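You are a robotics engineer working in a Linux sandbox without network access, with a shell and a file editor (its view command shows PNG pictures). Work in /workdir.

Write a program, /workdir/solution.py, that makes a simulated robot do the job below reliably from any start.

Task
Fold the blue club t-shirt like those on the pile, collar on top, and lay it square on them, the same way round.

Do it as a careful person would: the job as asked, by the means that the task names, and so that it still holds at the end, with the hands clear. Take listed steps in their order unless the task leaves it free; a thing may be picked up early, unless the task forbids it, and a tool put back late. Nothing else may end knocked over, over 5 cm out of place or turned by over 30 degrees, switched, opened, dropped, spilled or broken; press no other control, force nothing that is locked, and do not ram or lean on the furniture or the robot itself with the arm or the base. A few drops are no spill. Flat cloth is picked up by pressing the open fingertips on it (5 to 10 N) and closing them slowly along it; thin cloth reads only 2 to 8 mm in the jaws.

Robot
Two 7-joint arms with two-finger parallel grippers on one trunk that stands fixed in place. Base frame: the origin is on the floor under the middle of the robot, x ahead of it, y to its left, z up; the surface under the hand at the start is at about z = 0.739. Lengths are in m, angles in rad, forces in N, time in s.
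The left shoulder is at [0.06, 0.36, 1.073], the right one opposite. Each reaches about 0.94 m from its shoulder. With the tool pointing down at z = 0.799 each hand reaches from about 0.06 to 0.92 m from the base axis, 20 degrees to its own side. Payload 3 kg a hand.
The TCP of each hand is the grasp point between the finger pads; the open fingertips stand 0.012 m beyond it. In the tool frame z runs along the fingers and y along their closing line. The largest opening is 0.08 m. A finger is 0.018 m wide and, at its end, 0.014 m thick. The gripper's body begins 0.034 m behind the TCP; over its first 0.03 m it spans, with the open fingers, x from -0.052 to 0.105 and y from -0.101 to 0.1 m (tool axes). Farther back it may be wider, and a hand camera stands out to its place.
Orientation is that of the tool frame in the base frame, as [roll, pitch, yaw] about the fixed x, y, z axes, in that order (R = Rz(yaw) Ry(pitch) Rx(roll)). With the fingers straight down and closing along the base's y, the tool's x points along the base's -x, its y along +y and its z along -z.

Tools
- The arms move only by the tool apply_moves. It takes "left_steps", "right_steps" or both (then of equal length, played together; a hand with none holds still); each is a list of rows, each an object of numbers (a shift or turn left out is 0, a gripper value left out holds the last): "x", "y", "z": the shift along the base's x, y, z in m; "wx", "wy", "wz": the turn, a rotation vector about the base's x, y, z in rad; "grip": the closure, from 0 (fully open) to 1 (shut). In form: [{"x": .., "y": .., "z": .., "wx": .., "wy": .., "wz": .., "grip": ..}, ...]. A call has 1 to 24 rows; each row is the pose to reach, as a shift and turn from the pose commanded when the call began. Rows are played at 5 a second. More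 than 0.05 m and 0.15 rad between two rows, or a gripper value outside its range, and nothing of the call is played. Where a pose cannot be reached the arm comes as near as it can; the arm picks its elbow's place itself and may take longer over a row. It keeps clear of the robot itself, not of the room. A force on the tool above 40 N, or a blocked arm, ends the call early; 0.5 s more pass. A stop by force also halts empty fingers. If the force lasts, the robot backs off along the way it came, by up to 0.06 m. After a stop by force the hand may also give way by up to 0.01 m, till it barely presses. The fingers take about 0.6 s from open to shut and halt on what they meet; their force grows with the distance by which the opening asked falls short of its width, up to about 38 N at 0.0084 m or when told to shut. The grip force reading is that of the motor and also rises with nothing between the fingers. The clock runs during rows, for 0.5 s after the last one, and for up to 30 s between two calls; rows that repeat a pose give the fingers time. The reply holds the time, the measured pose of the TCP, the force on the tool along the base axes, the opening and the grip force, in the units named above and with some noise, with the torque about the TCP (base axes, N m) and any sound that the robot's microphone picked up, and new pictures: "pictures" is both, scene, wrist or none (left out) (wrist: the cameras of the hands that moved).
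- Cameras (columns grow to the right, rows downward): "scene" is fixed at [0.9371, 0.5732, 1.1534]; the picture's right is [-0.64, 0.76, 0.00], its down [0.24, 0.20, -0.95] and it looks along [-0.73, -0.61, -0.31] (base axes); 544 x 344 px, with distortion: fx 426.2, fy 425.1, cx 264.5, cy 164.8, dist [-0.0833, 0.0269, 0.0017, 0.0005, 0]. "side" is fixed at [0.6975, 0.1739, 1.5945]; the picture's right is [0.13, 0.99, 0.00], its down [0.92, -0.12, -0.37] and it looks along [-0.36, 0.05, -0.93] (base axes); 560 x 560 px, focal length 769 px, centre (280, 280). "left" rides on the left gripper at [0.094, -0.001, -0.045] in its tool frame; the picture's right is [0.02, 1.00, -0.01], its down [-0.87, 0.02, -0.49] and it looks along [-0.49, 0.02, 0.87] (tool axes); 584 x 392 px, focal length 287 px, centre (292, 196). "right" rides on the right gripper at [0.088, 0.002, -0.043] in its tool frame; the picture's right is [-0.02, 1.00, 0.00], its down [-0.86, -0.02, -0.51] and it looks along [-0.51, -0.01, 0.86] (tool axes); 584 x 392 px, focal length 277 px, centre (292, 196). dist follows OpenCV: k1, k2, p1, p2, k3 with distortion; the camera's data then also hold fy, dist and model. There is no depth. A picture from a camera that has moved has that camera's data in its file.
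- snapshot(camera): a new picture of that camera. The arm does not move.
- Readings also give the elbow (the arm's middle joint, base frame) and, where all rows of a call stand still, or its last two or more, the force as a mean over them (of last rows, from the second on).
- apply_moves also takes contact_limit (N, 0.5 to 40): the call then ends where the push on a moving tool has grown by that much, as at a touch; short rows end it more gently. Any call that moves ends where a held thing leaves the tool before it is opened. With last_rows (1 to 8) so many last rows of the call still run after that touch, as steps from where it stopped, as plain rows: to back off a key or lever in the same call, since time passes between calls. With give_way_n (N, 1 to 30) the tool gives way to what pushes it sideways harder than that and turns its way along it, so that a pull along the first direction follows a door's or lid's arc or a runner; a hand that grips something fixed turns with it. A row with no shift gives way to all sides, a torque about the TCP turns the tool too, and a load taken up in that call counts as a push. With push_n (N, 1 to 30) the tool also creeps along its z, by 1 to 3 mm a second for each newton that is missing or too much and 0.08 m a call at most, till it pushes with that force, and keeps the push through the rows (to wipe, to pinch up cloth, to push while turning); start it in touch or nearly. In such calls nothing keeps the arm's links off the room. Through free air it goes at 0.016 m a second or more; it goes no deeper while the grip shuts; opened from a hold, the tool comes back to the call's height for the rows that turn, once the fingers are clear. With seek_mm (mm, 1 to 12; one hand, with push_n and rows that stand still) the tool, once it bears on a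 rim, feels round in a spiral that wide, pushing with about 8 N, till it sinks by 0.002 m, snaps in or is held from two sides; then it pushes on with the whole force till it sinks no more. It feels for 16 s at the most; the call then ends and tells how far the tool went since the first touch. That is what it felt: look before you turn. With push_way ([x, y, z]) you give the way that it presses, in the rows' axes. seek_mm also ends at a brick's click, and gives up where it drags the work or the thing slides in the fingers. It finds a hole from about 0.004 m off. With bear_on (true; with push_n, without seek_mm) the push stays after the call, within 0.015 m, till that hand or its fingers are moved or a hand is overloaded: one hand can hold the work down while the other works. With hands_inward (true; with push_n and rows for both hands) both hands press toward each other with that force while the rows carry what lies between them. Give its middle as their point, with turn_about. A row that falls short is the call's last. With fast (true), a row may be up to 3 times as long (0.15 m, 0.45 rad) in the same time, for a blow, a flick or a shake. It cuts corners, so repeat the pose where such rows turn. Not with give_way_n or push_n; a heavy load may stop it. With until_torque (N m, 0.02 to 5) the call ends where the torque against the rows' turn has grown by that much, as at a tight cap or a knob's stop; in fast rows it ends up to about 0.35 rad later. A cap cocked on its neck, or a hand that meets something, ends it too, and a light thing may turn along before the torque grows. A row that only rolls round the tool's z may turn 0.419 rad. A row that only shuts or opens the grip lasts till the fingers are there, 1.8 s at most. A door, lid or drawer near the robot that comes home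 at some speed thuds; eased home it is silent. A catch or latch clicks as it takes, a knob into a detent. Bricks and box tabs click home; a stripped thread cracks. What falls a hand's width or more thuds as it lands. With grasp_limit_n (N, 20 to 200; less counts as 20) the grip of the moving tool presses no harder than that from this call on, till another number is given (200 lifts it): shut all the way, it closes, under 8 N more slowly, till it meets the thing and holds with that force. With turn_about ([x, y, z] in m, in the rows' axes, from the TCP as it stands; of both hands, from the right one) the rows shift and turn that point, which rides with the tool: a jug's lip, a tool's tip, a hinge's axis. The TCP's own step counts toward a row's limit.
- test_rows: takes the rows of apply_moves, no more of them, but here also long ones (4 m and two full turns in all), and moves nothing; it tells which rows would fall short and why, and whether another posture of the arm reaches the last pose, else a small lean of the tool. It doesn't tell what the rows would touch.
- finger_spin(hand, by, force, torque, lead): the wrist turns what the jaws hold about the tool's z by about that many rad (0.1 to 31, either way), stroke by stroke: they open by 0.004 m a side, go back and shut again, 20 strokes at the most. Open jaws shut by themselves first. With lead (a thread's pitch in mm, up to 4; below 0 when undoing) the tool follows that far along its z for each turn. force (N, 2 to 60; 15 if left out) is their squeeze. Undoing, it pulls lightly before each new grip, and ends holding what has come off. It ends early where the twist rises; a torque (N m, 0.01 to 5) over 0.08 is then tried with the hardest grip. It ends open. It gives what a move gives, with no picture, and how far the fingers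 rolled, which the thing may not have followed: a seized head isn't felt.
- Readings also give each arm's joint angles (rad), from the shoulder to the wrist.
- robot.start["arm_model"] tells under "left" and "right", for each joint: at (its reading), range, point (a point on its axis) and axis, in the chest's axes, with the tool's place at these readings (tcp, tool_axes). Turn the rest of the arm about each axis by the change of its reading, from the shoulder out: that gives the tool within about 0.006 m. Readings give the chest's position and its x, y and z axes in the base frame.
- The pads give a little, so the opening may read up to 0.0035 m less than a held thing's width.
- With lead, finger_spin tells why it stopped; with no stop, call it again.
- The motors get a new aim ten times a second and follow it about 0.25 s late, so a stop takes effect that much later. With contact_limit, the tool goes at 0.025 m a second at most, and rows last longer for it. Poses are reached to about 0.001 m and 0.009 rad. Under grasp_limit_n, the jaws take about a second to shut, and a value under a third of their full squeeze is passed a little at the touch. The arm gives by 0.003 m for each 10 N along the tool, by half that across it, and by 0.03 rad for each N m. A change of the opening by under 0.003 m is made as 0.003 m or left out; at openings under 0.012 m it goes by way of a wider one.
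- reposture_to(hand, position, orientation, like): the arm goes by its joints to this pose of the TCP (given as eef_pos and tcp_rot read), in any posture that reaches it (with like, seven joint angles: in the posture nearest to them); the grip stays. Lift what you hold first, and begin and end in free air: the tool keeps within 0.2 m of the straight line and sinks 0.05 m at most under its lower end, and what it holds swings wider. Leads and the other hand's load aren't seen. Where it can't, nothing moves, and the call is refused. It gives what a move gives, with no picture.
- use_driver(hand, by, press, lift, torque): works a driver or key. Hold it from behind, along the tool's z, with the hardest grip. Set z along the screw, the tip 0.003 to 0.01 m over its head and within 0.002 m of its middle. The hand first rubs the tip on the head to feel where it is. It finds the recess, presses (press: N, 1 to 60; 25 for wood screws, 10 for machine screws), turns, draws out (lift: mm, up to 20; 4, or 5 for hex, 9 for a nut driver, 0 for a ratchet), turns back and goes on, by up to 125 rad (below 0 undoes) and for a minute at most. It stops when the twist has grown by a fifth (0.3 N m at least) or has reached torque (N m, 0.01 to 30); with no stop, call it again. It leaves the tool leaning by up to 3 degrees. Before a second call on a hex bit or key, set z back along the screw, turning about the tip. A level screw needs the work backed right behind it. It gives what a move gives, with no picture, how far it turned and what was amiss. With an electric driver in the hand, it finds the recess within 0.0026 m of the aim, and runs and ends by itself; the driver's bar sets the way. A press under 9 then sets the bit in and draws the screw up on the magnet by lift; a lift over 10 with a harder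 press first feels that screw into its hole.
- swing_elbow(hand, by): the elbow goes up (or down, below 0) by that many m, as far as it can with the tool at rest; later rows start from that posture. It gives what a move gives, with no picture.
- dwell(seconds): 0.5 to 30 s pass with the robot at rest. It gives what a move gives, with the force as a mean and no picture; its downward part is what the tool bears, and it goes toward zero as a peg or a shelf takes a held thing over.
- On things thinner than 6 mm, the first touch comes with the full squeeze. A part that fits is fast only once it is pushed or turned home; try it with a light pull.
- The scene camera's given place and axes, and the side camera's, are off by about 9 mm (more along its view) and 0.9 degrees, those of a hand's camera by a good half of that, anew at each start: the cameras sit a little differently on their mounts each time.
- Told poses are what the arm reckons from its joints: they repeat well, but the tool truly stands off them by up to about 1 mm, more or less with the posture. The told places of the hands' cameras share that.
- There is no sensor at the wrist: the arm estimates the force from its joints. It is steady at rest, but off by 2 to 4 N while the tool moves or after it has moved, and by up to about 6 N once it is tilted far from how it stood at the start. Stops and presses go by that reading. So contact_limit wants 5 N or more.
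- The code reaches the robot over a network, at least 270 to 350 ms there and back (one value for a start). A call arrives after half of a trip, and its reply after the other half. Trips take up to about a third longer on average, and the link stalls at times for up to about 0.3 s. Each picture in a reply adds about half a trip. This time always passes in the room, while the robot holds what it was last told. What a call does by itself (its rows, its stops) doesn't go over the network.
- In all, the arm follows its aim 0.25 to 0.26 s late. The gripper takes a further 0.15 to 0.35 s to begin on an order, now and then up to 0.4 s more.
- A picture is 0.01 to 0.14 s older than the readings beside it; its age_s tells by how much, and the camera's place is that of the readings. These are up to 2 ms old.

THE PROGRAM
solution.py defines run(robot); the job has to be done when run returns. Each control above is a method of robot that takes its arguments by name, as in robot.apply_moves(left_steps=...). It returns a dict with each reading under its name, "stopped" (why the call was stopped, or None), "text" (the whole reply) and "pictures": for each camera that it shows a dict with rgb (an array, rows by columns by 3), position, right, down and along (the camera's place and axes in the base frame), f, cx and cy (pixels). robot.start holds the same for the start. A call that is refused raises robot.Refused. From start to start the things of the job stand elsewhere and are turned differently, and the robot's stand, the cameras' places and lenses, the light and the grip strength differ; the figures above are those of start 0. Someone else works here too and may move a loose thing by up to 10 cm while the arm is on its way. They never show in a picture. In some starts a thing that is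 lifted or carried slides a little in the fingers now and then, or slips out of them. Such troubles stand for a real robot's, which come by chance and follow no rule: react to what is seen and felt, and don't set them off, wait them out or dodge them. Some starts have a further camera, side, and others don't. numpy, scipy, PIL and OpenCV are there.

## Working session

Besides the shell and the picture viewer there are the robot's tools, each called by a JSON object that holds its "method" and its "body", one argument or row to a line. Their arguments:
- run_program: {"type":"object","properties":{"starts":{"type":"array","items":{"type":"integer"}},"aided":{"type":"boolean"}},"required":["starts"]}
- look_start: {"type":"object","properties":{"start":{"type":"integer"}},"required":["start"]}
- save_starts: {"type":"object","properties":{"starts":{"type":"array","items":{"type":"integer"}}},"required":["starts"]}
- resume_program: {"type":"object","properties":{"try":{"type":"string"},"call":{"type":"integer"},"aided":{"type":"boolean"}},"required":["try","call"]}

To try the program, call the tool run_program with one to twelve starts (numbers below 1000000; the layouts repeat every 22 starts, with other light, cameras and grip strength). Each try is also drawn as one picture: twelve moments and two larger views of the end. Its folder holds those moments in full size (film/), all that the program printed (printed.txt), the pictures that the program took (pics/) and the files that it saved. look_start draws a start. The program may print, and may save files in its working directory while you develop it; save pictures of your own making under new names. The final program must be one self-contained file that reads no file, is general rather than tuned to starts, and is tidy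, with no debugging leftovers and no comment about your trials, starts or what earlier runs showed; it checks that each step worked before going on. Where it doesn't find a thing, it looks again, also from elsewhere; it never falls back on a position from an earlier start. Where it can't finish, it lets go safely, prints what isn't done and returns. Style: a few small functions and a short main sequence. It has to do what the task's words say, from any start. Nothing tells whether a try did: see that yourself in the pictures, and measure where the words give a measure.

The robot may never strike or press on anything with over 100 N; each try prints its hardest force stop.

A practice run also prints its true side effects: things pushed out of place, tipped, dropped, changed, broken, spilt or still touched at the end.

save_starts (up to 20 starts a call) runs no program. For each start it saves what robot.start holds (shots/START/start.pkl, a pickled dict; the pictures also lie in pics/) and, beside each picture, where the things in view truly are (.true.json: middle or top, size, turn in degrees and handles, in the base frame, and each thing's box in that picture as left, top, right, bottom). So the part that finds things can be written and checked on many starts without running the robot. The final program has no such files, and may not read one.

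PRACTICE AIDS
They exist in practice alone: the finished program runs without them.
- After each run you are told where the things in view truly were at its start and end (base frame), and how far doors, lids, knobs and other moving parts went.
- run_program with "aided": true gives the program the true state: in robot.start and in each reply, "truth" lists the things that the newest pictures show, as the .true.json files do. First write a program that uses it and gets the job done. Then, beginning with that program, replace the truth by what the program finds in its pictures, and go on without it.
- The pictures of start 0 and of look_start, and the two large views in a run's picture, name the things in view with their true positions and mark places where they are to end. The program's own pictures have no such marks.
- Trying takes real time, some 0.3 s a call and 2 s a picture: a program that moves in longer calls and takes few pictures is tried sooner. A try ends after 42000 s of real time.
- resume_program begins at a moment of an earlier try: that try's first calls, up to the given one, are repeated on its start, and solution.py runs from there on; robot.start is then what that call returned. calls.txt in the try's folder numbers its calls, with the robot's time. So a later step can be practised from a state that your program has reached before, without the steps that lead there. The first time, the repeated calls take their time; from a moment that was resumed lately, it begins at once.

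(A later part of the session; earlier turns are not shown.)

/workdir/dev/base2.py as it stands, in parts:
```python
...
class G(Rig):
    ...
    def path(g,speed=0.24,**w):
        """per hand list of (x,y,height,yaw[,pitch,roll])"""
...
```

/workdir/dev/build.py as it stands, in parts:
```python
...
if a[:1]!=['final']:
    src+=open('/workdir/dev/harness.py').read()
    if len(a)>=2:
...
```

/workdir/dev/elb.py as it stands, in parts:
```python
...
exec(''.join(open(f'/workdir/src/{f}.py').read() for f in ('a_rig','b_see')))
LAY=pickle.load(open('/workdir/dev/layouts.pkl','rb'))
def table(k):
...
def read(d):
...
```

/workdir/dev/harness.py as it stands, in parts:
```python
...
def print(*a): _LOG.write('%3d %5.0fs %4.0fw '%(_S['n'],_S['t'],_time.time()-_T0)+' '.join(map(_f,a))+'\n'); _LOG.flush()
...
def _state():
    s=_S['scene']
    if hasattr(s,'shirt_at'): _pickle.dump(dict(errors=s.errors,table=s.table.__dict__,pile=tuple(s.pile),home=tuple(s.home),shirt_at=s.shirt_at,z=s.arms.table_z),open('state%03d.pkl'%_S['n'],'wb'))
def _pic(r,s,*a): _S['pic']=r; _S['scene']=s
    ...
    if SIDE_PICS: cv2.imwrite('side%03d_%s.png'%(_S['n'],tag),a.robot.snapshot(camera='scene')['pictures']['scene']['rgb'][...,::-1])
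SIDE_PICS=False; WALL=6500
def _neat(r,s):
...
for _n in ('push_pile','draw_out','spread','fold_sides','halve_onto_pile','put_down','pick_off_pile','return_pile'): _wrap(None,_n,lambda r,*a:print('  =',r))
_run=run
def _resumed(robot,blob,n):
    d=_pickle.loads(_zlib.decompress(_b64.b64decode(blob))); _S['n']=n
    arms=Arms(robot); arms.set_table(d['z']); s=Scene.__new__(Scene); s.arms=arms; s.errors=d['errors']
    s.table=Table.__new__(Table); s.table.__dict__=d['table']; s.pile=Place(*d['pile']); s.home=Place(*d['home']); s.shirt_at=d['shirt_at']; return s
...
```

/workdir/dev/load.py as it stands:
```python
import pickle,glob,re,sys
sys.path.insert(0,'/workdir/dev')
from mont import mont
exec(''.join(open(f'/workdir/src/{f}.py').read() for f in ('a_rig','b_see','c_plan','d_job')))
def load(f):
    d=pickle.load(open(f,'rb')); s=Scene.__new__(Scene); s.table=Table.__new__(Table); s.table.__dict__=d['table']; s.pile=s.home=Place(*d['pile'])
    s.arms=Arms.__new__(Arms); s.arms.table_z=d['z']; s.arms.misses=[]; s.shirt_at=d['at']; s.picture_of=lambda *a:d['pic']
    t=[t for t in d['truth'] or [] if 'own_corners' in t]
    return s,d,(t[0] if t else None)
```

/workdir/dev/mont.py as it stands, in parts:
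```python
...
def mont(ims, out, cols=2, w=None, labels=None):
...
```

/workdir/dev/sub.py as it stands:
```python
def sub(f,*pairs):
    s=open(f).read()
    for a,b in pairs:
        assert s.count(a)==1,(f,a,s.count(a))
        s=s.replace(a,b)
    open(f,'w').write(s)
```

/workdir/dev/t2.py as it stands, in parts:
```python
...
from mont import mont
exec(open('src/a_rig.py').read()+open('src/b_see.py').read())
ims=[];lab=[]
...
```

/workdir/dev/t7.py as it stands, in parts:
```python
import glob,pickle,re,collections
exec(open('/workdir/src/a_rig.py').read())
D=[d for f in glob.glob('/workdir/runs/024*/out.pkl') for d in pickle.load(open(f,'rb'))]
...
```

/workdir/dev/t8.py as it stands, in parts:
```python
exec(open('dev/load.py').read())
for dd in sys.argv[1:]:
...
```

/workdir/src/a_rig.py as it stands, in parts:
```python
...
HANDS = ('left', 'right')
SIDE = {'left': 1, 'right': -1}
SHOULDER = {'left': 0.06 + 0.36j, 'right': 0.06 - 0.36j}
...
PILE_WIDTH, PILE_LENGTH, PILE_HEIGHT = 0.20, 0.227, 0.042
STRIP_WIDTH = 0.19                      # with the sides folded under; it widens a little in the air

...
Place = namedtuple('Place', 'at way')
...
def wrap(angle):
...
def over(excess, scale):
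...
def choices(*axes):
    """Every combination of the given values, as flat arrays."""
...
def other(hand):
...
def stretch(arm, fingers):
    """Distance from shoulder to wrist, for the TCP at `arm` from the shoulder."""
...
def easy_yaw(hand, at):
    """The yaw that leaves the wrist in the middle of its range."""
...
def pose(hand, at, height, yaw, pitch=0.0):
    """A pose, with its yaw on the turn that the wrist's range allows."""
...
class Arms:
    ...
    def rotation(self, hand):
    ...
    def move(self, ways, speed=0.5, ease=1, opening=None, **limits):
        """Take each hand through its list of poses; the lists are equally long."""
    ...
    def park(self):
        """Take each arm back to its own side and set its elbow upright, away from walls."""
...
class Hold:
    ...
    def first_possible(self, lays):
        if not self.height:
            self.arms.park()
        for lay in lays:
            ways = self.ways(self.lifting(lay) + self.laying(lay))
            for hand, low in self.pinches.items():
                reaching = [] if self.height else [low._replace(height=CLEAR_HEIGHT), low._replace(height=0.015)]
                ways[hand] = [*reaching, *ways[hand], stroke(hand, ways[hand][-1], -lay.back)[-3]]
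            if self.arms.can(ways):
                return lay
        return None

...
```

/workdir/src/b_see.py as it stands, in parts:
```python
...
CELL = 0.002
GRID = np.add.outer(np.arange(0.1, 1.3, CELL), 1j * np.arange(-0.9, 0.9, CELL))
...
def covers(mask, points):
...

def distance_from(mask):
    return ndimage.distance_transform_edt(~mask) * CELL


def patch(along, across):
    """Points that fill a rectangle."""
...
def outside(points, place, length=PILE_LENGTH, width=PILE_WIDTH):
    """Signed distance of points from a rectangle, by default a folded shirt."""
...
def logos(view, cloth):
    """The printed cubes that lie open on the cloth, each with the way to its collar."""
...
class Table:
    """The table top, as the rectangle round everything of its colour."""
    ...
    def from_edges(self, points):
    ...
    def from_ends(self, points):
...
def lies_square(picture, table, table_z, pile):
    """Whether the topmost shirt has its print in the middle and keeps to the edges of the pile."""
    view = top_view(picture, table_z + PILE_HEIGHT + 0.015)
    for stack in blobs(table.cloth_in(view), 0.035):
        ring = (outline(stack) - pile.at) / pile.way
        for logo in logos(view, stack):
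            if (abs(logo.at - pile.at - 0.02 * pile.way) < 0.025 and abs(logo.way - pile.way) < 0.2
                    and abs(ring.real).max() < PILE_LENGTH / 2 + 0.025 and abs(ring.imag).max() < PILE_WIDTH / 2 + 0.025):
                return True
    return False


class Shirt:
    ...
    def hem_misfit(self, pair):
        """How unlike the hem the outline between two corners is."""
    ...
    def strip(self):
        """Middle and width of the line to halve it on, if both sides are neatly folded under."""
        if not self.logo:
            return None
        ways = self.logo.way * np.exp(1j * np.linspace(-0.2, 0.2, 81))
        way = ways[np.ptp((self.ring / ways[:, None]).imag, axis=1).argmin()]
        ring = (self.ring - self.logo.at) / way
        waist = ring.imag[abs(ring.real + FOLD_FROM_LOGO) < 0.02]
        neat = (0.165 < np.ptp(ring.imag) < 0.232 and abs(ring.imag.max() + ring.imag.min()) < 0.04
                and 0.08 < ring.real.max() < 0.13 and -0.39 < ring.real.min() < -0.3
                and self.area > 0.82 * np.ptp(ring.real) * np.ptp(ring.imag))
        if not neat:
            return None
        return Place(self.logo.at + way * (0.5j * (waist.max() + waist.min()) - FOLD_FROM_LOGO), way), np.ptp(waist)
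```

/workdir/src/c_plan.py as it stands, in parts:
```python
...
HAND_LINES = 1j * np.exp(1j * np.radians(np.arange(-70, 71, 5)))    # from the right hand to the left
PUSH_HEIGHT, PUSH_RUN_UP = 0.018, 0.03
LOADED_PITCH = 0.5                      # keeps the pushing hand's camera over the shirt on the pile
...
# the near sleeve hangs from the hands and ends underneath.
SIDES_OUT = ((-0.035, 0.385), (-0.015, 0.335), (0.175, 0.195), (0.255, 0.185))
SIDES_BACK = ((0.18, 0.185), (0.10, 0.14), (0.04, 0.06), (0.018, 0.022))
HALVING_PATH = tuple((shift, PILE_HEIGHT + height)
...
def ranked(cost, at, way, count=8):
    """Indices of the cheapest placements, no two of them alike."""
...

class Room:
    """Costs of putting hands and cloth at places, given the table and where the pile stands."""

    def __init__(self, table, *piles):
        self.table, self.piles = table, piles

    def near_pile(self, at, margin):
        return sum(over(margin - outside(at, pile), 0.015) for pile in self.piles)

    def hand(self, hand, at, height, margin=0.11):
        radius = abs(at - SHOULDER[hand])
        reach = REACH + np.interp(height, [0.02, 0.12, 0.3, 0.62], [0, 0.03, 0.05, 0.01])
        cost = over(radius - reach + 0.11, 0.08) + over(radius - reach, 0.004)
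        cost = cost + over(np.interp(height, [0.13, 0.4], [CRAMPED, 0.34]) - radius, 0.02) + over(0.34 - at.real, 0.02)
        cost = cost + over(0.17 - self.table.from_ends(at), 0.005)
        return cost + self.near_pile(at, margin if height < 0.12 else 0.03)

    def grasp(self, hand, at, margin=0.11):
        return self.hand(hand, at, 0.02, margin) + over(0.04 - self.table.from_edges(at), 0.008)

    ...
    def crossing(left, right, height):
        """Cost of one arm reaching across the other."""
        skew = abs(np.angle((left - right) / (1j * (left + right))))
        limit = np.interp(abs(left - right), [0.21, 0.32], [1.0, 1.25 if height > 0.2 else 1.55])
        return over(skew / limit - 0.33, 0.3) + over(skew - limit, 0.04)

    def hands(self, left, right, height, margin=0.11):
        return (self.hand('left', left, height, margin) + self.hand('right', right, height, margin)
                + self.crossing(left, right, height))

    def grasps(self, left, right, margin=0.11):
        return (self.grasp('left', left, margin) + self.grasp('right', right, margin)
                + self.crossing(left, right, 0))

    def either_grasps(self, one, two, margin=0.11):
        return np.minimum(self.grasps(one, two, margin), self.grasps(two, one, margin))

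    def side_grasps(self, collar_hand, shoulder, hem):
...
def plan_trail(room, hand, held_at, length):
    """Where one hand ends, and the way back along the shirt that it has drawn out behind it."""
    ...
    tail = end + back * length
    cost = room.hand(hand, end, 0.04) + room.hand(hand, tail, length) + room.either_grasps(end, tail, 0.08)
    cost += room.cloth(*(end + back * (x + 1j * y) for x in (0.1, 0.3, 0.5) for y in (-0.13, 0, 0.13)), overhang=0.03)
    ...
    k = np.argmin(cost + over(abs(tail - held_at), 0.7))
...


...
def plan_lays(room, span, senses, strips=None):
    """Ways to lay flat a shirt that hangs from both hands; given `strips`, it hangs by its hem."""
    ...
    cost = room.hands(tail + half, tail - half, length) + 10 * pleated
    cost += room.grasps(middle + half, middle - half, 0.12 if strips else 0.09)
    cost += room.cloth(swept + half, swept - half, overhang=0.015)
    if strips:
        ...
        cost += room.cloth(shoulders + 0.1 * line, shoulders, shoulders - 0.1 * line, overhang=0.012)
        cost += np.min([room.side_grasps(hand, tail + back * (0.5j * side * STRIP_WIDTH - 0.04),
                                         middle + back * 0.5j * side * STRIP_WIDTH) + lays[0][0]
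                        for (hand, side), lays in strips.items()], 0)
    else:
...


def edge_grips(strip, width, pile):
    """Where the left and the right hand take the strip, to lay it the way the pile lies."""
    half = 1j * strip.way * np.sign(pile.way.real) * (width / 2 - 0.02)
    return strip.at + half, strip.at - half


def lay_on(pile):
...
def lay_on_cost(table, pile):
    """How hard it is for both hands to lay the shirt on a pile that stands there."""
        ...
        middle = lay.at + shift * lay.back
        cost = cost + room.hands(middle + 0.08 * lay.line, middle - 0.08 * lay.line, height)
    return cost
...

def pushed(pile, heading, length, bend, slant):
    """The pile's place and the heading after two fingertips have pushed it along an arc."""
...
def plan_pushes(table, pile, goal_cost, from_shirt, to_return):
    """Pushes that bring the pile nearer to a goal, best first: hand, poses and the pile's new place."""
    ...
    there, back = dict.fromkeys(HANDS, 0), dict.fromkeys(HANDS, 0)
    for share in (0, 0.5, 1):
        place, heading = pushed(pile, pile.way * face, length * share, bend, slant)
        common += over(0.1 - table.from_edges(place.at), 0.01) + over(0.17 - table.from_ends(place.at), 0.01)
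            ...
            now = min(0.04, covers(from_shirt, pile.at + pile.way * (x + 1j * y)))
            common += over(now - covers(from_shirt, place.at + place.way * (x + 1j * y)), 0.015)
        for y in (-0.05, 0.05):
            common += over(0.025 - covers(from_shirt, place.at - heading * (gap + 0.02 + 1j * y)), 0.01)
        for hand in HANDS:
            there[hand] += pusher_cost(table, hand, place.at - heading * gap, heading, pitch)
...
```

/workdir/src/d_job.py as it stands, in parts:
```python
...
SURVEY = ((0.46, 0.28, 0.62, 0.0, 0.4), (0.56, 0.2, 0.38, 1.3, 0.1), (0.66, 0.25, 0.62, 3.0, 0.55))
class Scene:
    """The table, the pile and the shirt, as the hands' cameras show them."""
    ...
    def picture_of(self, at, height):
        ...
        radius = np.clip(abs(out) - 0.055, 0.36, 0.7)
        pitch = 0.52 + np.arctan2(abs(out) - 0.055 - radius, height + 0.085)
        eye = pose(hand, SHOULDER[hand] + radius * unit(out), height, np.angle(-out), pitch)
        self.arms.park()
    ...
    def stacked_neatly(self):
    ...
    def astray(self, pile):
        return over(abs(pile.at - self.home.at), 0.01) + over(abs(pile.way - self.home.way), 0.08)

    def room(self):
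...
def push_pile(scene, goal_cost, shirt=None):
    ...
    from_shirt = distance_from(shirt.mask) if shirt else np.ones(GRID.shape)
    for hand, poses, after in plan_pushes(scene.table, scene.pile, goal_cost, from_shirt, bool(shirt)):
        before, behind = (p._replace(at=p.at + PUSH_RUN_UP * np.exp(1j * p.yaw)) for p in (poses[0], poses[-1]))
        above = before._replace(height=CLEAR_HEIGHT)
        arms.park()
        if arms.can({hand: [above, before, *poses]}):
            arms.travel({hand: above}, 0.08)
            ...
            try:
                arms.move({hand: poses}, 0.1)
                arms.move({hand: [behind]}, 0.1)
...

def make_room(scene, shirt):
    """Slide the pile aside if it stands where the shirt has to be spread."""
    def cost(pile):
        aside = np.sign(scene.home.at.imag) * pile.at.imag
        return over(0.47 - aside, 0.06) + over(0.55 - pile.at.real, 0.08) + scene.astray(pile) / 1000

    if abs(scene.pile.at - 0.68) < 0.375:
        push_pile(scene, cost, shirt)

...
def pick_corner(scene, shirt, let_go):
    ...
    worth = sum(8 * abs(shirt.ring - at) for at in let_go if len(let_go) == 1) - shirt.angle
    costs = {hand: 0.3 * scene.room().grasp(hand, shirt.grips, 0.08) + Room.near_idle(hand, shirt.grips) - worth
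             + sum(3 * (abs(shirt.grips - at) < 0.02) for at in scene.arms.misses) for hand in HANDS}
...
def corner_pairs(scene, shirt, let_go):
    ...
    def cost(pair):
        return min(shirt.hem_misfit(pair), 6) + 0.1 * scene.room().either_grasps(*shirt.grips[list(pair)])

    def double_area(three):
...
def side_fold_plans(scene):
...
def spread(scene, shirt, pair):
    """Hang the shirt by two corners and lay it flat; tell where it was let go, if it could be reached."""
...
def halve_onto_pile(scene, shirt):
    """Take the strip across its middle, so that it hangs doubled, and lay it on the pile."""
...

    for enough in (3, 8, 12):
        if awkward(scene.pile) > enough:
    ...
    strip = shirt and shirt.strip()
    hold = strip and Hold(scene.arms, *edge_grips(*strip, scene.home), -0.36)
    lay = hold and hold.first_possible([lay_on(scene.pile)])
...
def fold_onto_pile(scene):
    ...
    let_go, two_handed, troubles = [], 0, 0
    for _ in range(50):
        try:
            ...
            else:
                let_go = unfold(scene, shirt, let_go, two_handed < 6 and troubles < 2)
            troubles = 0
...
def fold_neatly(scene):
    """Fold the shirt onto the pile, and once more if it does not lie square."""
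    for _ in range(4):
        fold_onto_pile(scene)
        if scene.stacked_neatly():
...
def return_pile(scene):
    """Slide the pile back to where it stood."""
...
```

View /workdir/v/m.png

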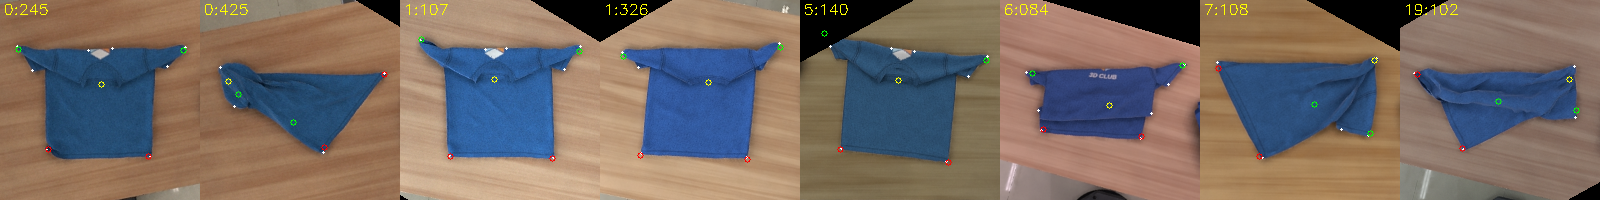

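```bash
cd /workdir && cat > /tmp/p.py <<'EOF'
exec(open('dev/sub.py').read())
sub('src/a_rig.py',
("STRIP_WIDTH = 0.19                      # with the sides folded under; it widens a little in the air",
 "STRIP_WIDTH = 0.205                     # with the sides folded under\nSIDE_PINCH = 0.092                      # from the shirt's middle line; the fold rolls out a little farther"))
sub('src/b_see.py',
('''def distance_from(mask):
    return ndimage.distance_transform_edt(~mask) * CELL''','''def distance_from(mask):
    return (ndimage.distance_transform_edt(~mask) - ndimage.distance_transform_edt(mask)) * CELL'''),
('''        neat = (0.165 < np.ptp(ring.imag) < 0.232 and abs(ring.imag.max() + ring.imag.min()) < 0.04
''','''        neat = (0.185 < np.ptp(waist) < 0.226 and np.ptp(ring.imag) < 0.245 and abs(ring.imag.mean()) < 0.017
'''),
('''        for logo in logos(view, stack):
            if (abs(logo.at - pile.at - 0.02 * pile.way) < 0.025 and abs(logo.way - pile.way) < 0.2
                    and abs(ring.real).max() < PILE_LENGTH / 2 + 0.025 and abs(ring.imag).max() < PILE_WIDTH / 2 + 0.025):
                return True
''','''        within = all(abs(reach).max() < size / 2 + 0.025 and np.ptp(reach) < size + 0.033
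                     for reach, size in ((ring.real, PILE_LENGTH), (ring.imag, PILE_WIDTH)))
        for logo in logos(view, stack):
            if within and abs(logo.at - pile.at - 0.02 * pile.way) < 0.025 and abs(logo.way - pile.way) < 0.2:
                return True
'''))
sub('src/c_plan.py',
("SIDES_OUT = ((-0.035, 0.385), (-0.015, 0.335), (0.175, 0.195), (0.255, 0.185))","SIDES_OUT = ((-0.025, 0.385), (-0.005, 0.335), (0.18, 0.203), (0.26, 0.193))"),
("SIDES_BACK = ((0.18, 0.185), (0.10, 0.14),","SIDES_BACK = ((0.187, 0.193), (0.104, 0.146),"),
('''class Room:''','''def crowding(distance, margin):
    """Cost of coming nearer than a margin; it rises steeply after the first 2 cm."""
    return over(margin - distance, 0.015) + over(margin - 0.02 - distance, 0.003)


class Room:'''),
("sum(over(margin - outside(at, pile), 0.015) for pile in self.piles)","sum(crowding(outside(at, pile), margin) for pile in self.piles)"),
("def hand(self, hand, at, height, margin=0.11):","def hand(self, hand, at, height):"),
("        return cost + self.near_pile(at, margin if height < 0.12 else 0.03)",
 "        return cost + (height < 0.12) * self.near_pile(at, np.interp(radius, [0.7, 0.8], [0.1, 0.125]))"),
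('''def grasp(self, hand, at, margin=0.11):
        return self.hand(hand, at, 0.02, margin)''','''def grasp(self, hand, at):
        return self.hand(hand, at, 0.02)'''),
("[0.21, 0.32], [1.0, 1.25 if","[0.13, 0.21, 0.32], [0.88, 1.0, 1.25 if"),
('''    def hands(self, left, right, height, margin=0.11):
        return (self.hand('left', left, height, margin) + self.hand('right', right, height, margin)
                + self.crossing(left, right, height))

    def grasps(self, left, right, margin=0.11):
        return (self.grasp('left', left, margin) + self.grasp('right', right, margin)
                + self.crossing(left, right, 0))

    def either_grasps(self, one, two, margin=0.11):
        return np.minimum(self.grasps(one, two, margin), self.grasps(two, one, margin))
''','''    def hands(self, left, right, height):
        return self.hand('left', left, height) + self.hand('right', right, height) + self.crossing(left, right, height)

    def grasps(self, left, right):
        return self.grasp('left', left) + self.grasp('right', right) + self.crossing(left, right, 0)

    def either_grasps(self, one, two):
        return np.minimum(self.grasps(one, two), self.grasps(two, one))
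'''),
("room.either_grasps(end, tail, 0.08)","room.either_grasps(end, tail)"),
("    cost += room.grasps(middle + half, middle - half, 0.12 if strips else 0.09)\n",
 "    cost += room.grasps(middle + half, middle - half)\n    cost += sum(room.near_pile(middle + 0.06 * back + side * half, 0.1) for side in (1, -1))\n"),
("tail + back * (0.5j * side * STRIP_WIDTH - 0.04),\n                                         middle + back * 0.5j * side * STRIP_WIDTH)",
 "tail + back * (1j * side * SIDE_PINCH - 0.04),\n                                         middle + back * 1j * side * SIDE_PINCH)"),
('''    """Where the left and the right hand take the strip, to lay it the way the pile lies."""
    half = 1j * strip.way * np.sign(pile.way.real) * (width / 2 - 0.02)''',
'''    """Where the left and the right hand take the strip, to lay it the way the pile lies.

    They pinch over the middle of the flaps underneath, so that these hang straight.
    """
    half = 1j * strip.way * np.sign(pile.way.real) * max(width / 2 - 0.041, 0.056)'''),
("middle + 0.08 * lay.line, middle - 0.08 * lay.line","middle + 0.06 * lay.line, middle - 0.06 * lay.line"),
('''    for share in (0, 0.5, 1):
        place''','''    for share in (0, 0.33, 0.67, 1):
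        place'''),
('''            common += over(now - covers(from_shirt, place.at + place.way * (x + 1j * y)), 0.015)
        for y in (-0.05, 0.05):
            common += over(0.025 - covers(from_shirt, place.at - heading * (gap + 0.02 + 1j * y)), 0.01)
''','''            common += crowding(covers(from_shirt, place.at + place.way * (x + 1j * y)), now)
        for y in (-0.05, 0.05):
            common += 3 * crowding(covers(from_shirt, place.at - heading * (gap + PUSH_RUN_UP + 1j * y)), 0.035)
'''))
sub('src/d_job.py',
('''        pitch = 0.52 + np.arctan2(abs(out) - 0.055 - radius, height + 0.085)
''','''        pitch = self.camera_tilt[hand] + np.arctan2(abs(out) - 0.055 - radius, height + 0.085)
'''),
('''        arms.park()
        for x, y, height, yaw, pitch in SURVEY:''','''        self.camera_tilt = {hand: np.arccos(arms.rotation(hand).inv().apply(picture['along'])[2])
                            for hand, picture in shots}
        arms.park()
        for x, y, height, yaw, pitch in SURVEY:'''),
('''    """Slide the pile aside if it stands where the shirt has to be spread."""''','''    """Slide the pile aside if it stands where the shirt has to be spread; tell whether it was."""'''),
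("over(0.47 - aside, 0.06)","over(0.51 - aside, 0.06)"),
('''    if abs(scene.pile.at - 0.68) < 0.375:
        push_pile(scene, cost, shirt)''','''    return abs(scene.pile.at - 0.68) < 0.42 and push_pile(scene, cost, shirt)'''),
("scene.room().grasp(hand, shirt.grips, 0.08)","scene.room().grasp(hand, shirt.grips)"),
('''        return min(shirt.hem_misfit(pair), 6) + 0.1 * scene.room().either_grasps(*shirt.grips[list(pair)])
''','''        grips = shirt.grips[list(pair)]
        armpit = 1 - covers(shirt.mask, np.linspace(*grips)).mean()
        return min(shirt.hem_misfit(pair), 6) + 4 * armpit + min(0.1 * scene.room().either_grasps(*grips), 2)
'''),
('''            make_room(scene, shirt)
''','''            if make_room(scene, shirt):
                continue
'''),
("two_handed < 6","two_handed < 8"),("range(50)","range(45)"),("for _ in range(4):\n        fold_onto","for _ in range(3):\n        fold_onto"),
("over(abs(pile.way - self.home.way), 0.08)","over(abs(pile.way - self.home.way), 0.1)"))
EOF
python3 /tmp/p.py; cat > dev/t3.py <<'EOF'
exec(open('dev/load.py').read())
import time
from multiprocessing import Pool
r=0.004
def px(z): return (int((0.8-z.imag)/r),int((1.15-z.real)/r))
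def rect(im,p,l,w,c):
    cv2.polylines(im,[np.array([px(p.at+p.way*(a*l/2+1j*b*w/2)) for a,b in ((1,1),(1.2,0),(1,-1),(-1,-1),(-1,1))])],True,c,1)
class S: pass
class Done(Exception): pass
def one(item):
    global push_pile,Hold
    k,(td,tp,zt)=item; rng=np.random.default_rng(); N=lambda s:s*complex(*rng.normal(size=2))
    T=Table.__new__(Table); T.__dict__=td; home=Place(*tp); sc=Scene.__new__(Scene); sc.table=T; sc.pile=sc.home=home; sc.arms=None
    im=np.zeros((250,400,3),'u1'); im[cv2.resize(((T.from_edges(GRID)>0)&(T.from_ends(GRID)>0))[25:525,50:850][::-1,::-1].astype('u1'),(400,250))>0]=(50,60,70)
    cnt=[0,1.]
    def push_pile(scene,goal,shirt=None):
        fs=distance_from(shirt.mask) if shirt else np.ones(GRID.shape)
        for h,poses,after in plan_pushes(T,scene.pile,goal,fs,bool(shirt)):
            scene.pile=Place(after.at+N(.006),after.way*np.exp(1j*N(.06).real)); cnt[0]+=1
            cnt[1]=min(cnt[1],covers(fs,after.at+after.way*patch((-.115,.115),(-.1,.1))).min(),covers(fs,poses[0].at+np.exp(1j*poses[0].yaw)*np.array([.03+.05j,.03-.05j])).min()); return True
        return False
    s=S(); s.mask=abs(GRID-0.7+0.15j*np.sign(home.at.imag))<0.1
    while make_room(sc,s) and cnt[0]<5: pass
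    pile=sc.pile; room=sc.room(); rect(im,home,.227,.2,(255,100,0)); rect(im,pile,.227,.2,(255,200,200)); strips=side_fold_plans(sc)
    l=plan_lays(room,0.55,(1,-1))[0]; hs=np.array([l.at+l.line*.275,l.at-l.line*.275])
    msg=['%2d r%d wide %.2f %.2f'%(k,cnt[0],outside(hs,pile).min(),T.from_ends(hs).min())]
    for sn,col in ((1,(0,255,0)),(-1,(0,0,255))):
        lay=plan_lays(room,0.31,(sn,),strips)[0]; E=lay.path[0][0]+0.03; rect(im,Place(lay.at+lay.back*(E/2-.02),lay.back),E,.336,col)
        best=[]
        for (ch,side),l in strips.items():
            hp=lay.at+side*1j*lay.back*.095; g=room.side_grasps(ch,hp+lay.back*(E-.07),hp)
            best.append((g+l[0][0],g,Place(l[0][1].at+l[0][1].back*.1+N(.01),l[0][1].line*SIDE[ch])))
        t,g,st=min(best,key=lambda x:x[0]); rect(im,st,.47,.205,(0,255,255) if sn>0 else (0,150,255))
        s.mask=outside(GRID,st,.48,.21)<0; s.strip=lambda:(st,0.205); sc.pile=pile; cnt[:]=[0,1.]; sc.find_shirt=lambda:None
        halve_onto_pile(sc,s); q=sc.pile; n,gap=cnt; grips=np.array(edge_grips(st,.205,home))
        rect(im,q,.227,.2,(255,0,255) if sn>0 else (160,0,160)); cnt[0]=0
        try: return_pile(sc)
        except Trouble: pass
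        msg.append('| E%.2f pin %4.1f str %4.1f p%d lay %4.1f gap %.3f %.2f back %d %3.1f'%(E,g,t-g,n,lay_on_cost(T,q),gap,outside(grips,q).min(),cnt[0],sc.astray(sc.pile)))
    return ' '.join(msg),im,k
R=Pool(8).map(one,list(pickle.load(open('dev/layouts.pkl','rb')).items()))
for m,_,_ in R: print(m)
mont([x[1] for x in R],'v/m.png',4,None,[x[2] for x in R])
EOF
time python3 dev/t3.py
```

```text
 0 r1 wide 0.11 0.32 | E0.47 pin  2.8 str  5.8 p1 lay  1.5 gap 0.050 0.21 back 1 1.2 | E0.47 pin  4.9 str  5.8 p1 lay  1.3 gap 0.054 0.20 back 1 2.2
 1 r0 wide 0.26 0.19 | E0.47 pin  2.1 str 12.9 p3 lay  8.8 gap -0.003 0.16 back 4 5.0 | E0.47 pin  3.4 str 14.2 p2 lay  7.5 gap -0.006 0.17 back 6 4.4
 2 r0 wide 0.13 0.25 | E0.47 pin  3.4 str  9.9 p1 lay  2.8 gap 0.040 0.20 back 1 0.3 | E0.47 pin  4.9 str  8.0 p2 lay  5.0 gap 0.040 0.18 back 1 0.9
 3 r0 wide 0.16 0.28 | E0.47 pin  5.3 str 11.3 p1 lay  5.2 gap 0.012 0.18 back 1 1.1 | E0.47 pin  4.9 str  9.6 p1 lay  2.4 gap 0.008 0.20 back 1 1.0
 4 r0 wide 0.28 0.29 | E0.31 pin  0.8 str  8.0 p2 lay  7.2 gap -0.008 0.25 back 4 5.3 | E0.47 pin  3.2 str  8.0 p2 lay  3.9 gap -0.011 0.22 back 3 13.3
 5 r0 wide 0.09 0.18 | E0.47 pin  2.7 str 11.4 p2 lay 47.2 gap 0.044 0.10 back 2 6.9 | E0.47 pin  4.9 str  9.9 p2 lay  8.9 gap 0.062 0.12 back 1 2.0
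 6 r1 wide 0.16 0.28 | E0.31 pin  4.7 str 22.2 p1 lay  3.6 gap 0.028 0.25 back 1 3.0 | E0.31 pin  7.3 str 22.2 p1 lay  3.7 gap 0.014 0.25 back 1 0.9
 7 r1 wide 0.14 0.29 | E0.47 pin  4.1 str 10.1 p1 lay  2.5 gap 0.057 0.24 back 1 2.1 | E0.47 pin  4.9 str  8.9 p1 lay  2.8 gap 0.028 0.19 back 1 0.5
 8 r1 wide 0.15 0.29 | E0.47 pin  4.8 str  6.2 p1 lay  1.5 gap 0.051 0.19 back 2 2.9 | E0.47 pin  4.9 str  6.2 p1 lay  1.7 gap 0.045 0.19 back 4 0.3
 9 r1 wide 0.12 0.37 | E0.47 pin  4.8 str  5.6 p1 lay  1.6 gap 0.046 0.21 back 6 8.8 | E0.47 pin  4.9 str  5.6 p1 lay  1.2 gap 0.046 0.19 back 1 1.0
10 r0 wide 0.11 0.27 | E0.47 pin  5.4 str 12.8 p1 lay  1.8 gap 0.047 0.23 back 1 1.2 | E0.47 pin  3.2 str 12.8 p1 lay  1.9 gap 0.072 0.26 back 1 0.4
11 r1 wide 0.12 0.33 | E0.31 pin  7.5 str 29.6 p1 lay  3.4 gap 0.006 0.23 back 1 5.3 | E0.31 pin  9.9 str 29.6 p1 lay  3.1 gap 0.018 0.24 back 1 2.3
12 r0 wide 0.11 0.23 | E0.47 pin  3.9 str 11.6 p1 lay  1.8 gap 0.050 0.23 back 1 0.4 | E0.47 pin  3.0 str 11.6 p1 lay  2.2 gap 0.047 0.24 back 1 0.3
13 r0 wide 0.18 0.30 | E0.47 pin  5.3 str 10.5 p1 lay  7.5 gap 0.055 0.22 back 1 0.7 | E0.47 pin  4.9 str  8.2 p1 lay  1.7 gap 0.047 0.20 back 1 1.2
14 r2 wide 0.12 0.32 | E0.47 pin  3.9 str 12.4 p1 lay  1.5 gap 0.047 0.22 back 6 16.1 | E0.47 pin  4.9 str  9.6 p1 lay  1.4 gap 0.049 0.24 back 6 12.5
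15 r0 wide 0.18 0.26 | E0.47 pin  2.1 str  9.4 p2 lay  3.3 gap 0.039 0.17 back 1 3.2 | E0.47 pin  4.9 str  9.4 p1 lay  4.9 gap 0.040 0.19 back 1 4.1
16 r1 wide 0.15 0.34 | E0.47 pin  4.8 str  6.4 p1 lay  1.0 gap 0.050 0.23 back 2 1.5 | E0.47 pin  4.9 str  6.4 p1 lay  1.3 gap 0.047 0.21 back 2 3.8
17 r1 wide 0.12 0.38 | E0.47 pin  2.9 str  9.3 p1 lay  1.6 gap 0.050 0.25 back 1 1.1 | E0.47 pin  3.4 str  9.3 p1 lay  1.4 gap 0.042 0.23 back 2 5.5
18 r1 wide 0.19 0.28 | E0.47 pin  2.1 str  7.5 p2 lay  8.2 gap 0.011 0.19 back 2 5.8 | E0.47 pin  4.9 str  7.5 p1 lay  5.5 gap 0.027 0.19 back 3 4.3
19 r0 wide 0.11 0.29 | E0.31 pin 15.5 str 29.0 p2 lay  4.3 gap 0.017 0.23 back 2 0.0 | E0.31 pin  7.3 str 29.0 p1 lay  6.7 gap 0.018 0.22 back 1 0.4
20 r0 wide 0.27 0.20 | E0.47 pin  3.7 str 14.9 p2 lay  3.9 gap -0.008 0.18 back 2 4.2 | E0.47 pin  3.6 str 14.9 p1 lay 20.4 gap -0.003 0.22 back 1 2.3
21 r1 wide 0.16 0.36 | E0.47 pin  2.7 str 10.4 p1 lay  2.3 gap 0.031 0.23 back 2 0.1 | E0.47 pin  4.9 str  8.4 p1 lay  1.9 gap 0.032 0.21 back 4 4.4
24 r1 wide 0.13 0.26 | E0.47 pin  2.1 str  8.1 p1 lay  2.3 gap 0.046 0.21 back 4 2.5 | E0.47 pin  4.9 str  8.1 p1 lay  1.8 gap 0.046 0.22 back 1 0.1
real	0m15.140s
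user	0m25.784s
sys	0m1.443s
```

```bash
cd /workdir && cat > /tmp/p.py <<'EOF'
exec(open('dev/sub.py').read())
s=open('src/c_plan.py').read()
s=s[:s.index("def pushed(")]+'''class Pushes:
    """Every way for two fingertips to slide the pile along an arc, with its effort and where it ends."""

    face, length, bend, slant = choices(1j ** np.arange(4), np.arange(0.015, 0.5, 0.015),
                                        np.linspace(-3, 3, 13), np.linspace(-0.24, 0.24, 7))
    gap = np.where(abs(face.real) > 0.5, PILE_LENGTH, PILE_WIDTH) / 2 + 0.016

    def __init__(self, table, pile, from_shirt, loaded):
        self.table, self.pile, self.loaded = table, pile, loaded
        self.there, back = dict.fromkeys(HANDS, 0), dict.fromkeys(HANDS, 0)
        effort = over(self.length, 0.3) + over(abs(self.bend), 5) + over(abs(self.slant), 0.5)
        for share in (0, 0.33, 0.67, 1):
            place, heading = self.moved(share)
            fingers = place.at - heading * self.gap
            effort += over(0.1 - table.from_edges(place.at), 0.01) + over(0.17 - table.from_ends(place.at), 0.01)
            for rim in np.add.outer([-0.12, 0, 0.12], [-0.105j, 0.105j]).ravel():
                now = min(0.04, covers(from_shirt, pile.at + pile.way * rim))
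                effort += crowding(covers(from_shirt, place.at + place.way * rim), now)
            for finger in (-0.05j, 0.05j):
                effort += 3 * crowding(covers(from_shirt, fingers - heading * (PUSH_RUN_UP + finger)), 0.035)
            for hand in HANDS:
                self.there[hand] += self.strain(hand, fingers, heading, loaded)
                back[hand] += 0 if loaded else self.strain(hand, 2 * place.at - fingers, -heading, True)
        self.effort, self.ends = effort + np.minimum(*self.there.values()) + np.minimum(*back.values()), place

    def moved(self, share):
        """The pile's places and headings after that share of the pushes."""
        turn, heading = share * self.length * self.bend, self.pile.way * self.face
        shift = heading * np.exp(1j * (self.slant + turn / 2)) * share * self.length * np.sinc(turn / (2 * np.pi))
        return Place(self.pile.at + shift, self.pile.way * np.exp(1j * turn)), heading * np.exp(1j * turn)

    def strain(self, hand, at, heading, loaded):
        flat, pitch = at - SHOULDER[hand], LOADED_PITCH * loaded
        arm = np.stack([flat.real, flat.imag, np.full(at.shape, -0.32)], -1)
        lean = heading * np.sin(pitch)
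        need = stretch(arm, np.stack([lean.real, lean.imag, np.full(at.shape, -np.cos(pitch))], -1))
        return (over(need - 0.69, 0.03) + over(need - 0.72, 0.002) + crowding(need, 0.29)
                + loaded * over(abs(wrap(np.angle(-heading) - easy_yaw(hand, at))) - 2.65, 0.05)
                + over(0.02 - self.table.from_ends(at), 0.005)
                + over(0.36 - abs(at - 0.2 * lean - SHOULDER[other(hand)]), 0.02))

    def end(self, k):
        return Place(self.ends.at[k], self.ends.way[k])

    def poses(self, k):
        """The hand for one of the pushes, and its poses from the run-up until it has drawn back."""
        hand = min(HANDS, key=lambda h: self.there[h][k])
        track = [(place.at[k] - heading[k] * self.gap[k], heading[k])
                 for place, heading in map(self.moved, np.linspace(0, 1, int(self.length[k] / 0.06) + 2))]
        first, last = ((at - PUSH_RUN_UP * heading, heading) for at, heading in (track[0], track[-1]))
        twist = max(abs(wrap(np.angle(-heading) - easy_yaw(hand, at))) for at, heading in track)
        camera, pitch = (1, LOADED_PITCH) if self.loaded else (1, 0.05) if twist < 2.6 else (-1, 0.0)
        return hand, [pose(hand, at, PUSH_HEIGHT, np.angle(-camera * heading), pitch)
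                      for at, heading in (first, *track, last)]


def plan_pushes(table, pile, goal_cost, from_shirt, loaded):
    """First pushes of the best ways to a goal in one push or two: hand, poses and the pile's new place."""
    first = Pushes(table, pile, from_shirt, loaded)
    cost = first.effort + goal_cost(first.ends)
    for k in ranked(first.effort + 0.3 * np.sqrt(cost), *first.ends, 40):
        second = Pushes(table, first.end(k), from_shirt, loaded)
        cost[k] = min(cost[k], first.effort[k] + 2 + (second.effort + goal_cost(second.ends)).min())
    return [(*first.poses(k), first.end(k)) for k in ranked(cost, *first.ends, 5) if cost[k] < goal_cost(pile)]
'''
open('src/c_plan.py','w').write(s)
sub('src/d_job.py',
('''from_shirt, bool(shirt)):
        before, behind = (p._replace(at=p.at + PUSH_RUN_UP * np.exp(1j * p.yaw)) for p in (poses[0], poses[-1]))
''','''from_shirt, not shirt):
        before, *pushing, behind = poses
'''),
("[above, before, *poses]","[above, before, *pushing]"),("arms.move({hand: poses}, 0.1)","arms.move({hand: pushing}, 0.1)"),
("for enough in (3, 8, 12):","for enough in (3, 6, 9, 12):"))
EOF
python3 /tmp/p.py; sed -i 's/fs,bool(shirt))/fs,not shirt)/; s/np.array(\[.03+.05j,.03-.05j\])/np.array([.05j,-.05j])/' dev/t3.py; time python3 dev/t3.py | sed -E 's/ pin [ 0-9.]+ str [ 0-9.]+ p/ p/g'
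```

```text
 0 r1 wide 0.13 0.35 | E0.47 p1 lay  1.1 gap 0.046 0.20 back 2 0.3 | E0.47 p1 lay  1.6 gap 0.044 0.19 back 2 1.3
 1 r0 wide 0.26 0.19 | E0.47 p2 lay  6.4 gap 0.035 0.15 back 2 1.9 | E0.47 p2 lay  6.7 gap 0.040 0.19 back 2 1.0
 2 r0 wide 0.13 0.25 | E0.47 p3 lay  3.9 gap 0.020 0.21 back 1 1.0 | E0.47 p1 lay  2.4 gap 0.041 0.19 back 1 0.5
 3 r0 wide 0.16 0.28 | E0.47 p1 lay  1.0 gap 0.016 0.20 back 3 2.2 | E0.47 p1 lay  3.7 gap -0.002 0.18 back 1 0.1
 4 r0 wide 0.28 0.29 | E0.31 p2 lay  4.0 gap 0.009 0.22 back 2 1.9 | E0.47 p2 lay  4.5 gap 0.007 0.24 back 2 1.8
 5 r0 wide 0.09 0.18 | E0.47 p2 lay  3.8 gap 0.038 0.16 back 2 0.8 | E0.47 p2 lay  4.9 gap 0.050 0.14 back 2 0.6
 6 r1 wide 0.15 0.28 | E0.31 p1 lay  5.6 gap 0.028 0.26 back 1 1.2 | E0.31 p1 lay  2.6 gap 0.020 0.24 back 1 3.6
 7 r1 wide 0.11 0.31 | E0.47 p1 lay  1.2 gap 0.010 0.20 back 1 2.2 | E0.47 p1 lay  3.2 gap 0.015 0.19 back 1 2.6
 8 r1 wide 0.14 0.29 | E0.47 p1 lay  1.9 gap 0.044 0.20 back 2 2.1 | E0.47 p1 lay  1.6 gap 0.043 0.21 back 2 2.7
 9 r1 wide 0.13 0.37 | E0.47 p1 lay  1.5 gap 0.054 0.20 back 2 1.6 | E0.47 p1 lay  1.4 gap 0.053 0.20 back 2 0.3
10 r0 wide 0.11 0.27 | E0.47 p2 lay  2.1 gap 0.056 0.26 back 1 2.1 | E0.47 p1 lay  1.8 gap 0.072 0.26 back 1 0.2
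11 r1 wide 0.13 0.30 | E0.31 p1 lay  3.3 gap 0.016 0.23 back 1 1.0 | E0.31 p1 lay  3.3 gap 0.010 0.24 back 2 0.6
12 r0 wide 0.11 0.23 | E0.47 p1 lay  2.2 gap 0.052 0.23 back 1 1.7 | E0.47 p1 lay  2.0 gap 0.053 0.25 back 1 0.8
13 r0 wide 0.18 0.30 | E0.47 p1 lay  2.5 gap 0.044 0.22 back 1 1.8 | E0.47 p2 lay  1.7 gap 0.045 0.20 back 1 0.8
14 r2 wide 0.14 0.32 | E0.47 p1 lay  1.2 gap 0.045 0.22 back 2 0.9 | E0.47 p1 lay  0.8 gap 0.044 0.19 back 2 4.6
15 r0 wide 0.18 0.26 | E0.47 p1 lay  2.9 gap 0.043 0.17 back 1 1.0 | E0.47 p1 lay  3.9 gap 0.049 0.20 back 1 0.7
16 r1 wide 0.15 0.34 | E0.47 p1 lay  0.9 gap 0.066 0.21 back 2 1.9 | E0.47 p1 lay  1.7 gap 0.051 0.22 back 2 0.9
17 r1 wide 0.11 0.38 | E0.47 p1 lay  1.7 gap 0.055 0.24 back 1 3.2 | E0.47 p1 lay  1.4 gap 0.048 0.24 back 1 0.3
18 r1 wide 0.20 0.28 | E0.47 p2 lay  2.0 gap 0.038 0.18 back 2 1.0 | E0.47 p2 lay  2.3 gap 0.045 0.19 back 2 0.2
19 r0 wide 0.11 0.29 | E0.31 p1 lay  3.0 gap 0.008 0.22 back 1 1.0 | E0.31 p1 lay  4.9 gap 0.024 0.22 back 1 1.2
20 r0 wide 0.27 0.20 | E0.47 p2 lay  7.3 gap 0.030 0.19 back 2 1.2 | E0.47 p2 lay  8.7 gap 0.032 0.22 back 2 3.0
21 r1 wide 0.15 0.36 | E0.47 p2 lay  1.2 gap 0.034 0.25 back 2 2.3 | E0.47 p1 lay  2.0 gap 0.023 0.22 back 2 0.9
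24 r1 wide 0.12 0.28 | E0.47 p1 lay  2.6 gap 0.050 0.21 back 1 0.9 | E0.47 p1 lay  2.5 gap 0.053 0.23 back 1 0.5
real	1m43.346s
user	3m9.013s
sys	0m1.717s
```

```bash
cd /workdir && cat > /tmp/p.py <<'EOF'
exec(open('dev/sub.py').read())
sub('src/c_plan.py',
("            for rim in np.add.outer([-0.12, 0, 0.12], [-0.105j, 0.105j]).ravel():","            for rim in PILE_RIM:"),
("PUSH_HEIGHT, PUSH_RUN_UP","PILE_RIM = [0.06 * x + 0.053j * y for x in range(-2, 3) for y in range(-2, 3) if 2 in (abs(x), abs(y))]\nPUSH_HEIGHT, PUSH_RUN_UP"))
sub('src/d_job.py',("scene.home), -0.36)","scene.home), -0.2)"))
sub('dev/harness.py',("_run=run\n","_rp=return_pile\ndef return_pile(s):\n    _rp(s); print('astray',s.astray(s.pile)); s.stacked_neatly()\n_run=run\n"),
("s.errors=d['errors']","s.errors=d['errors']; s.camera_tilt=d.get('tilt',dict.fromkeys(HANDS,.52))"),("dict(errors=s.errors,","dict(errors=s.errors,tilt=s.camera_tilt,"),("WALL=6500","WALL=5500"))
EOF
python3 /tmp/p.py; python3 dev/t3.py | sed -E 's/ pin [ 0-9.]+ str [ 0-9.]+ p/ p/g' | awk '{print $1,$8,$10,$12,$15,"|",$19,$21,$23,$26}' | column -c 160; ls shots | sort -n | tr '\n' ' '; python3 dev/build.py
```

```text
0 1 2 3 4 5 6 7 8 9 10 11 12 13 14 15 16 17 18 19 20 21 22 23 24 25 bash: column: command not found
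```

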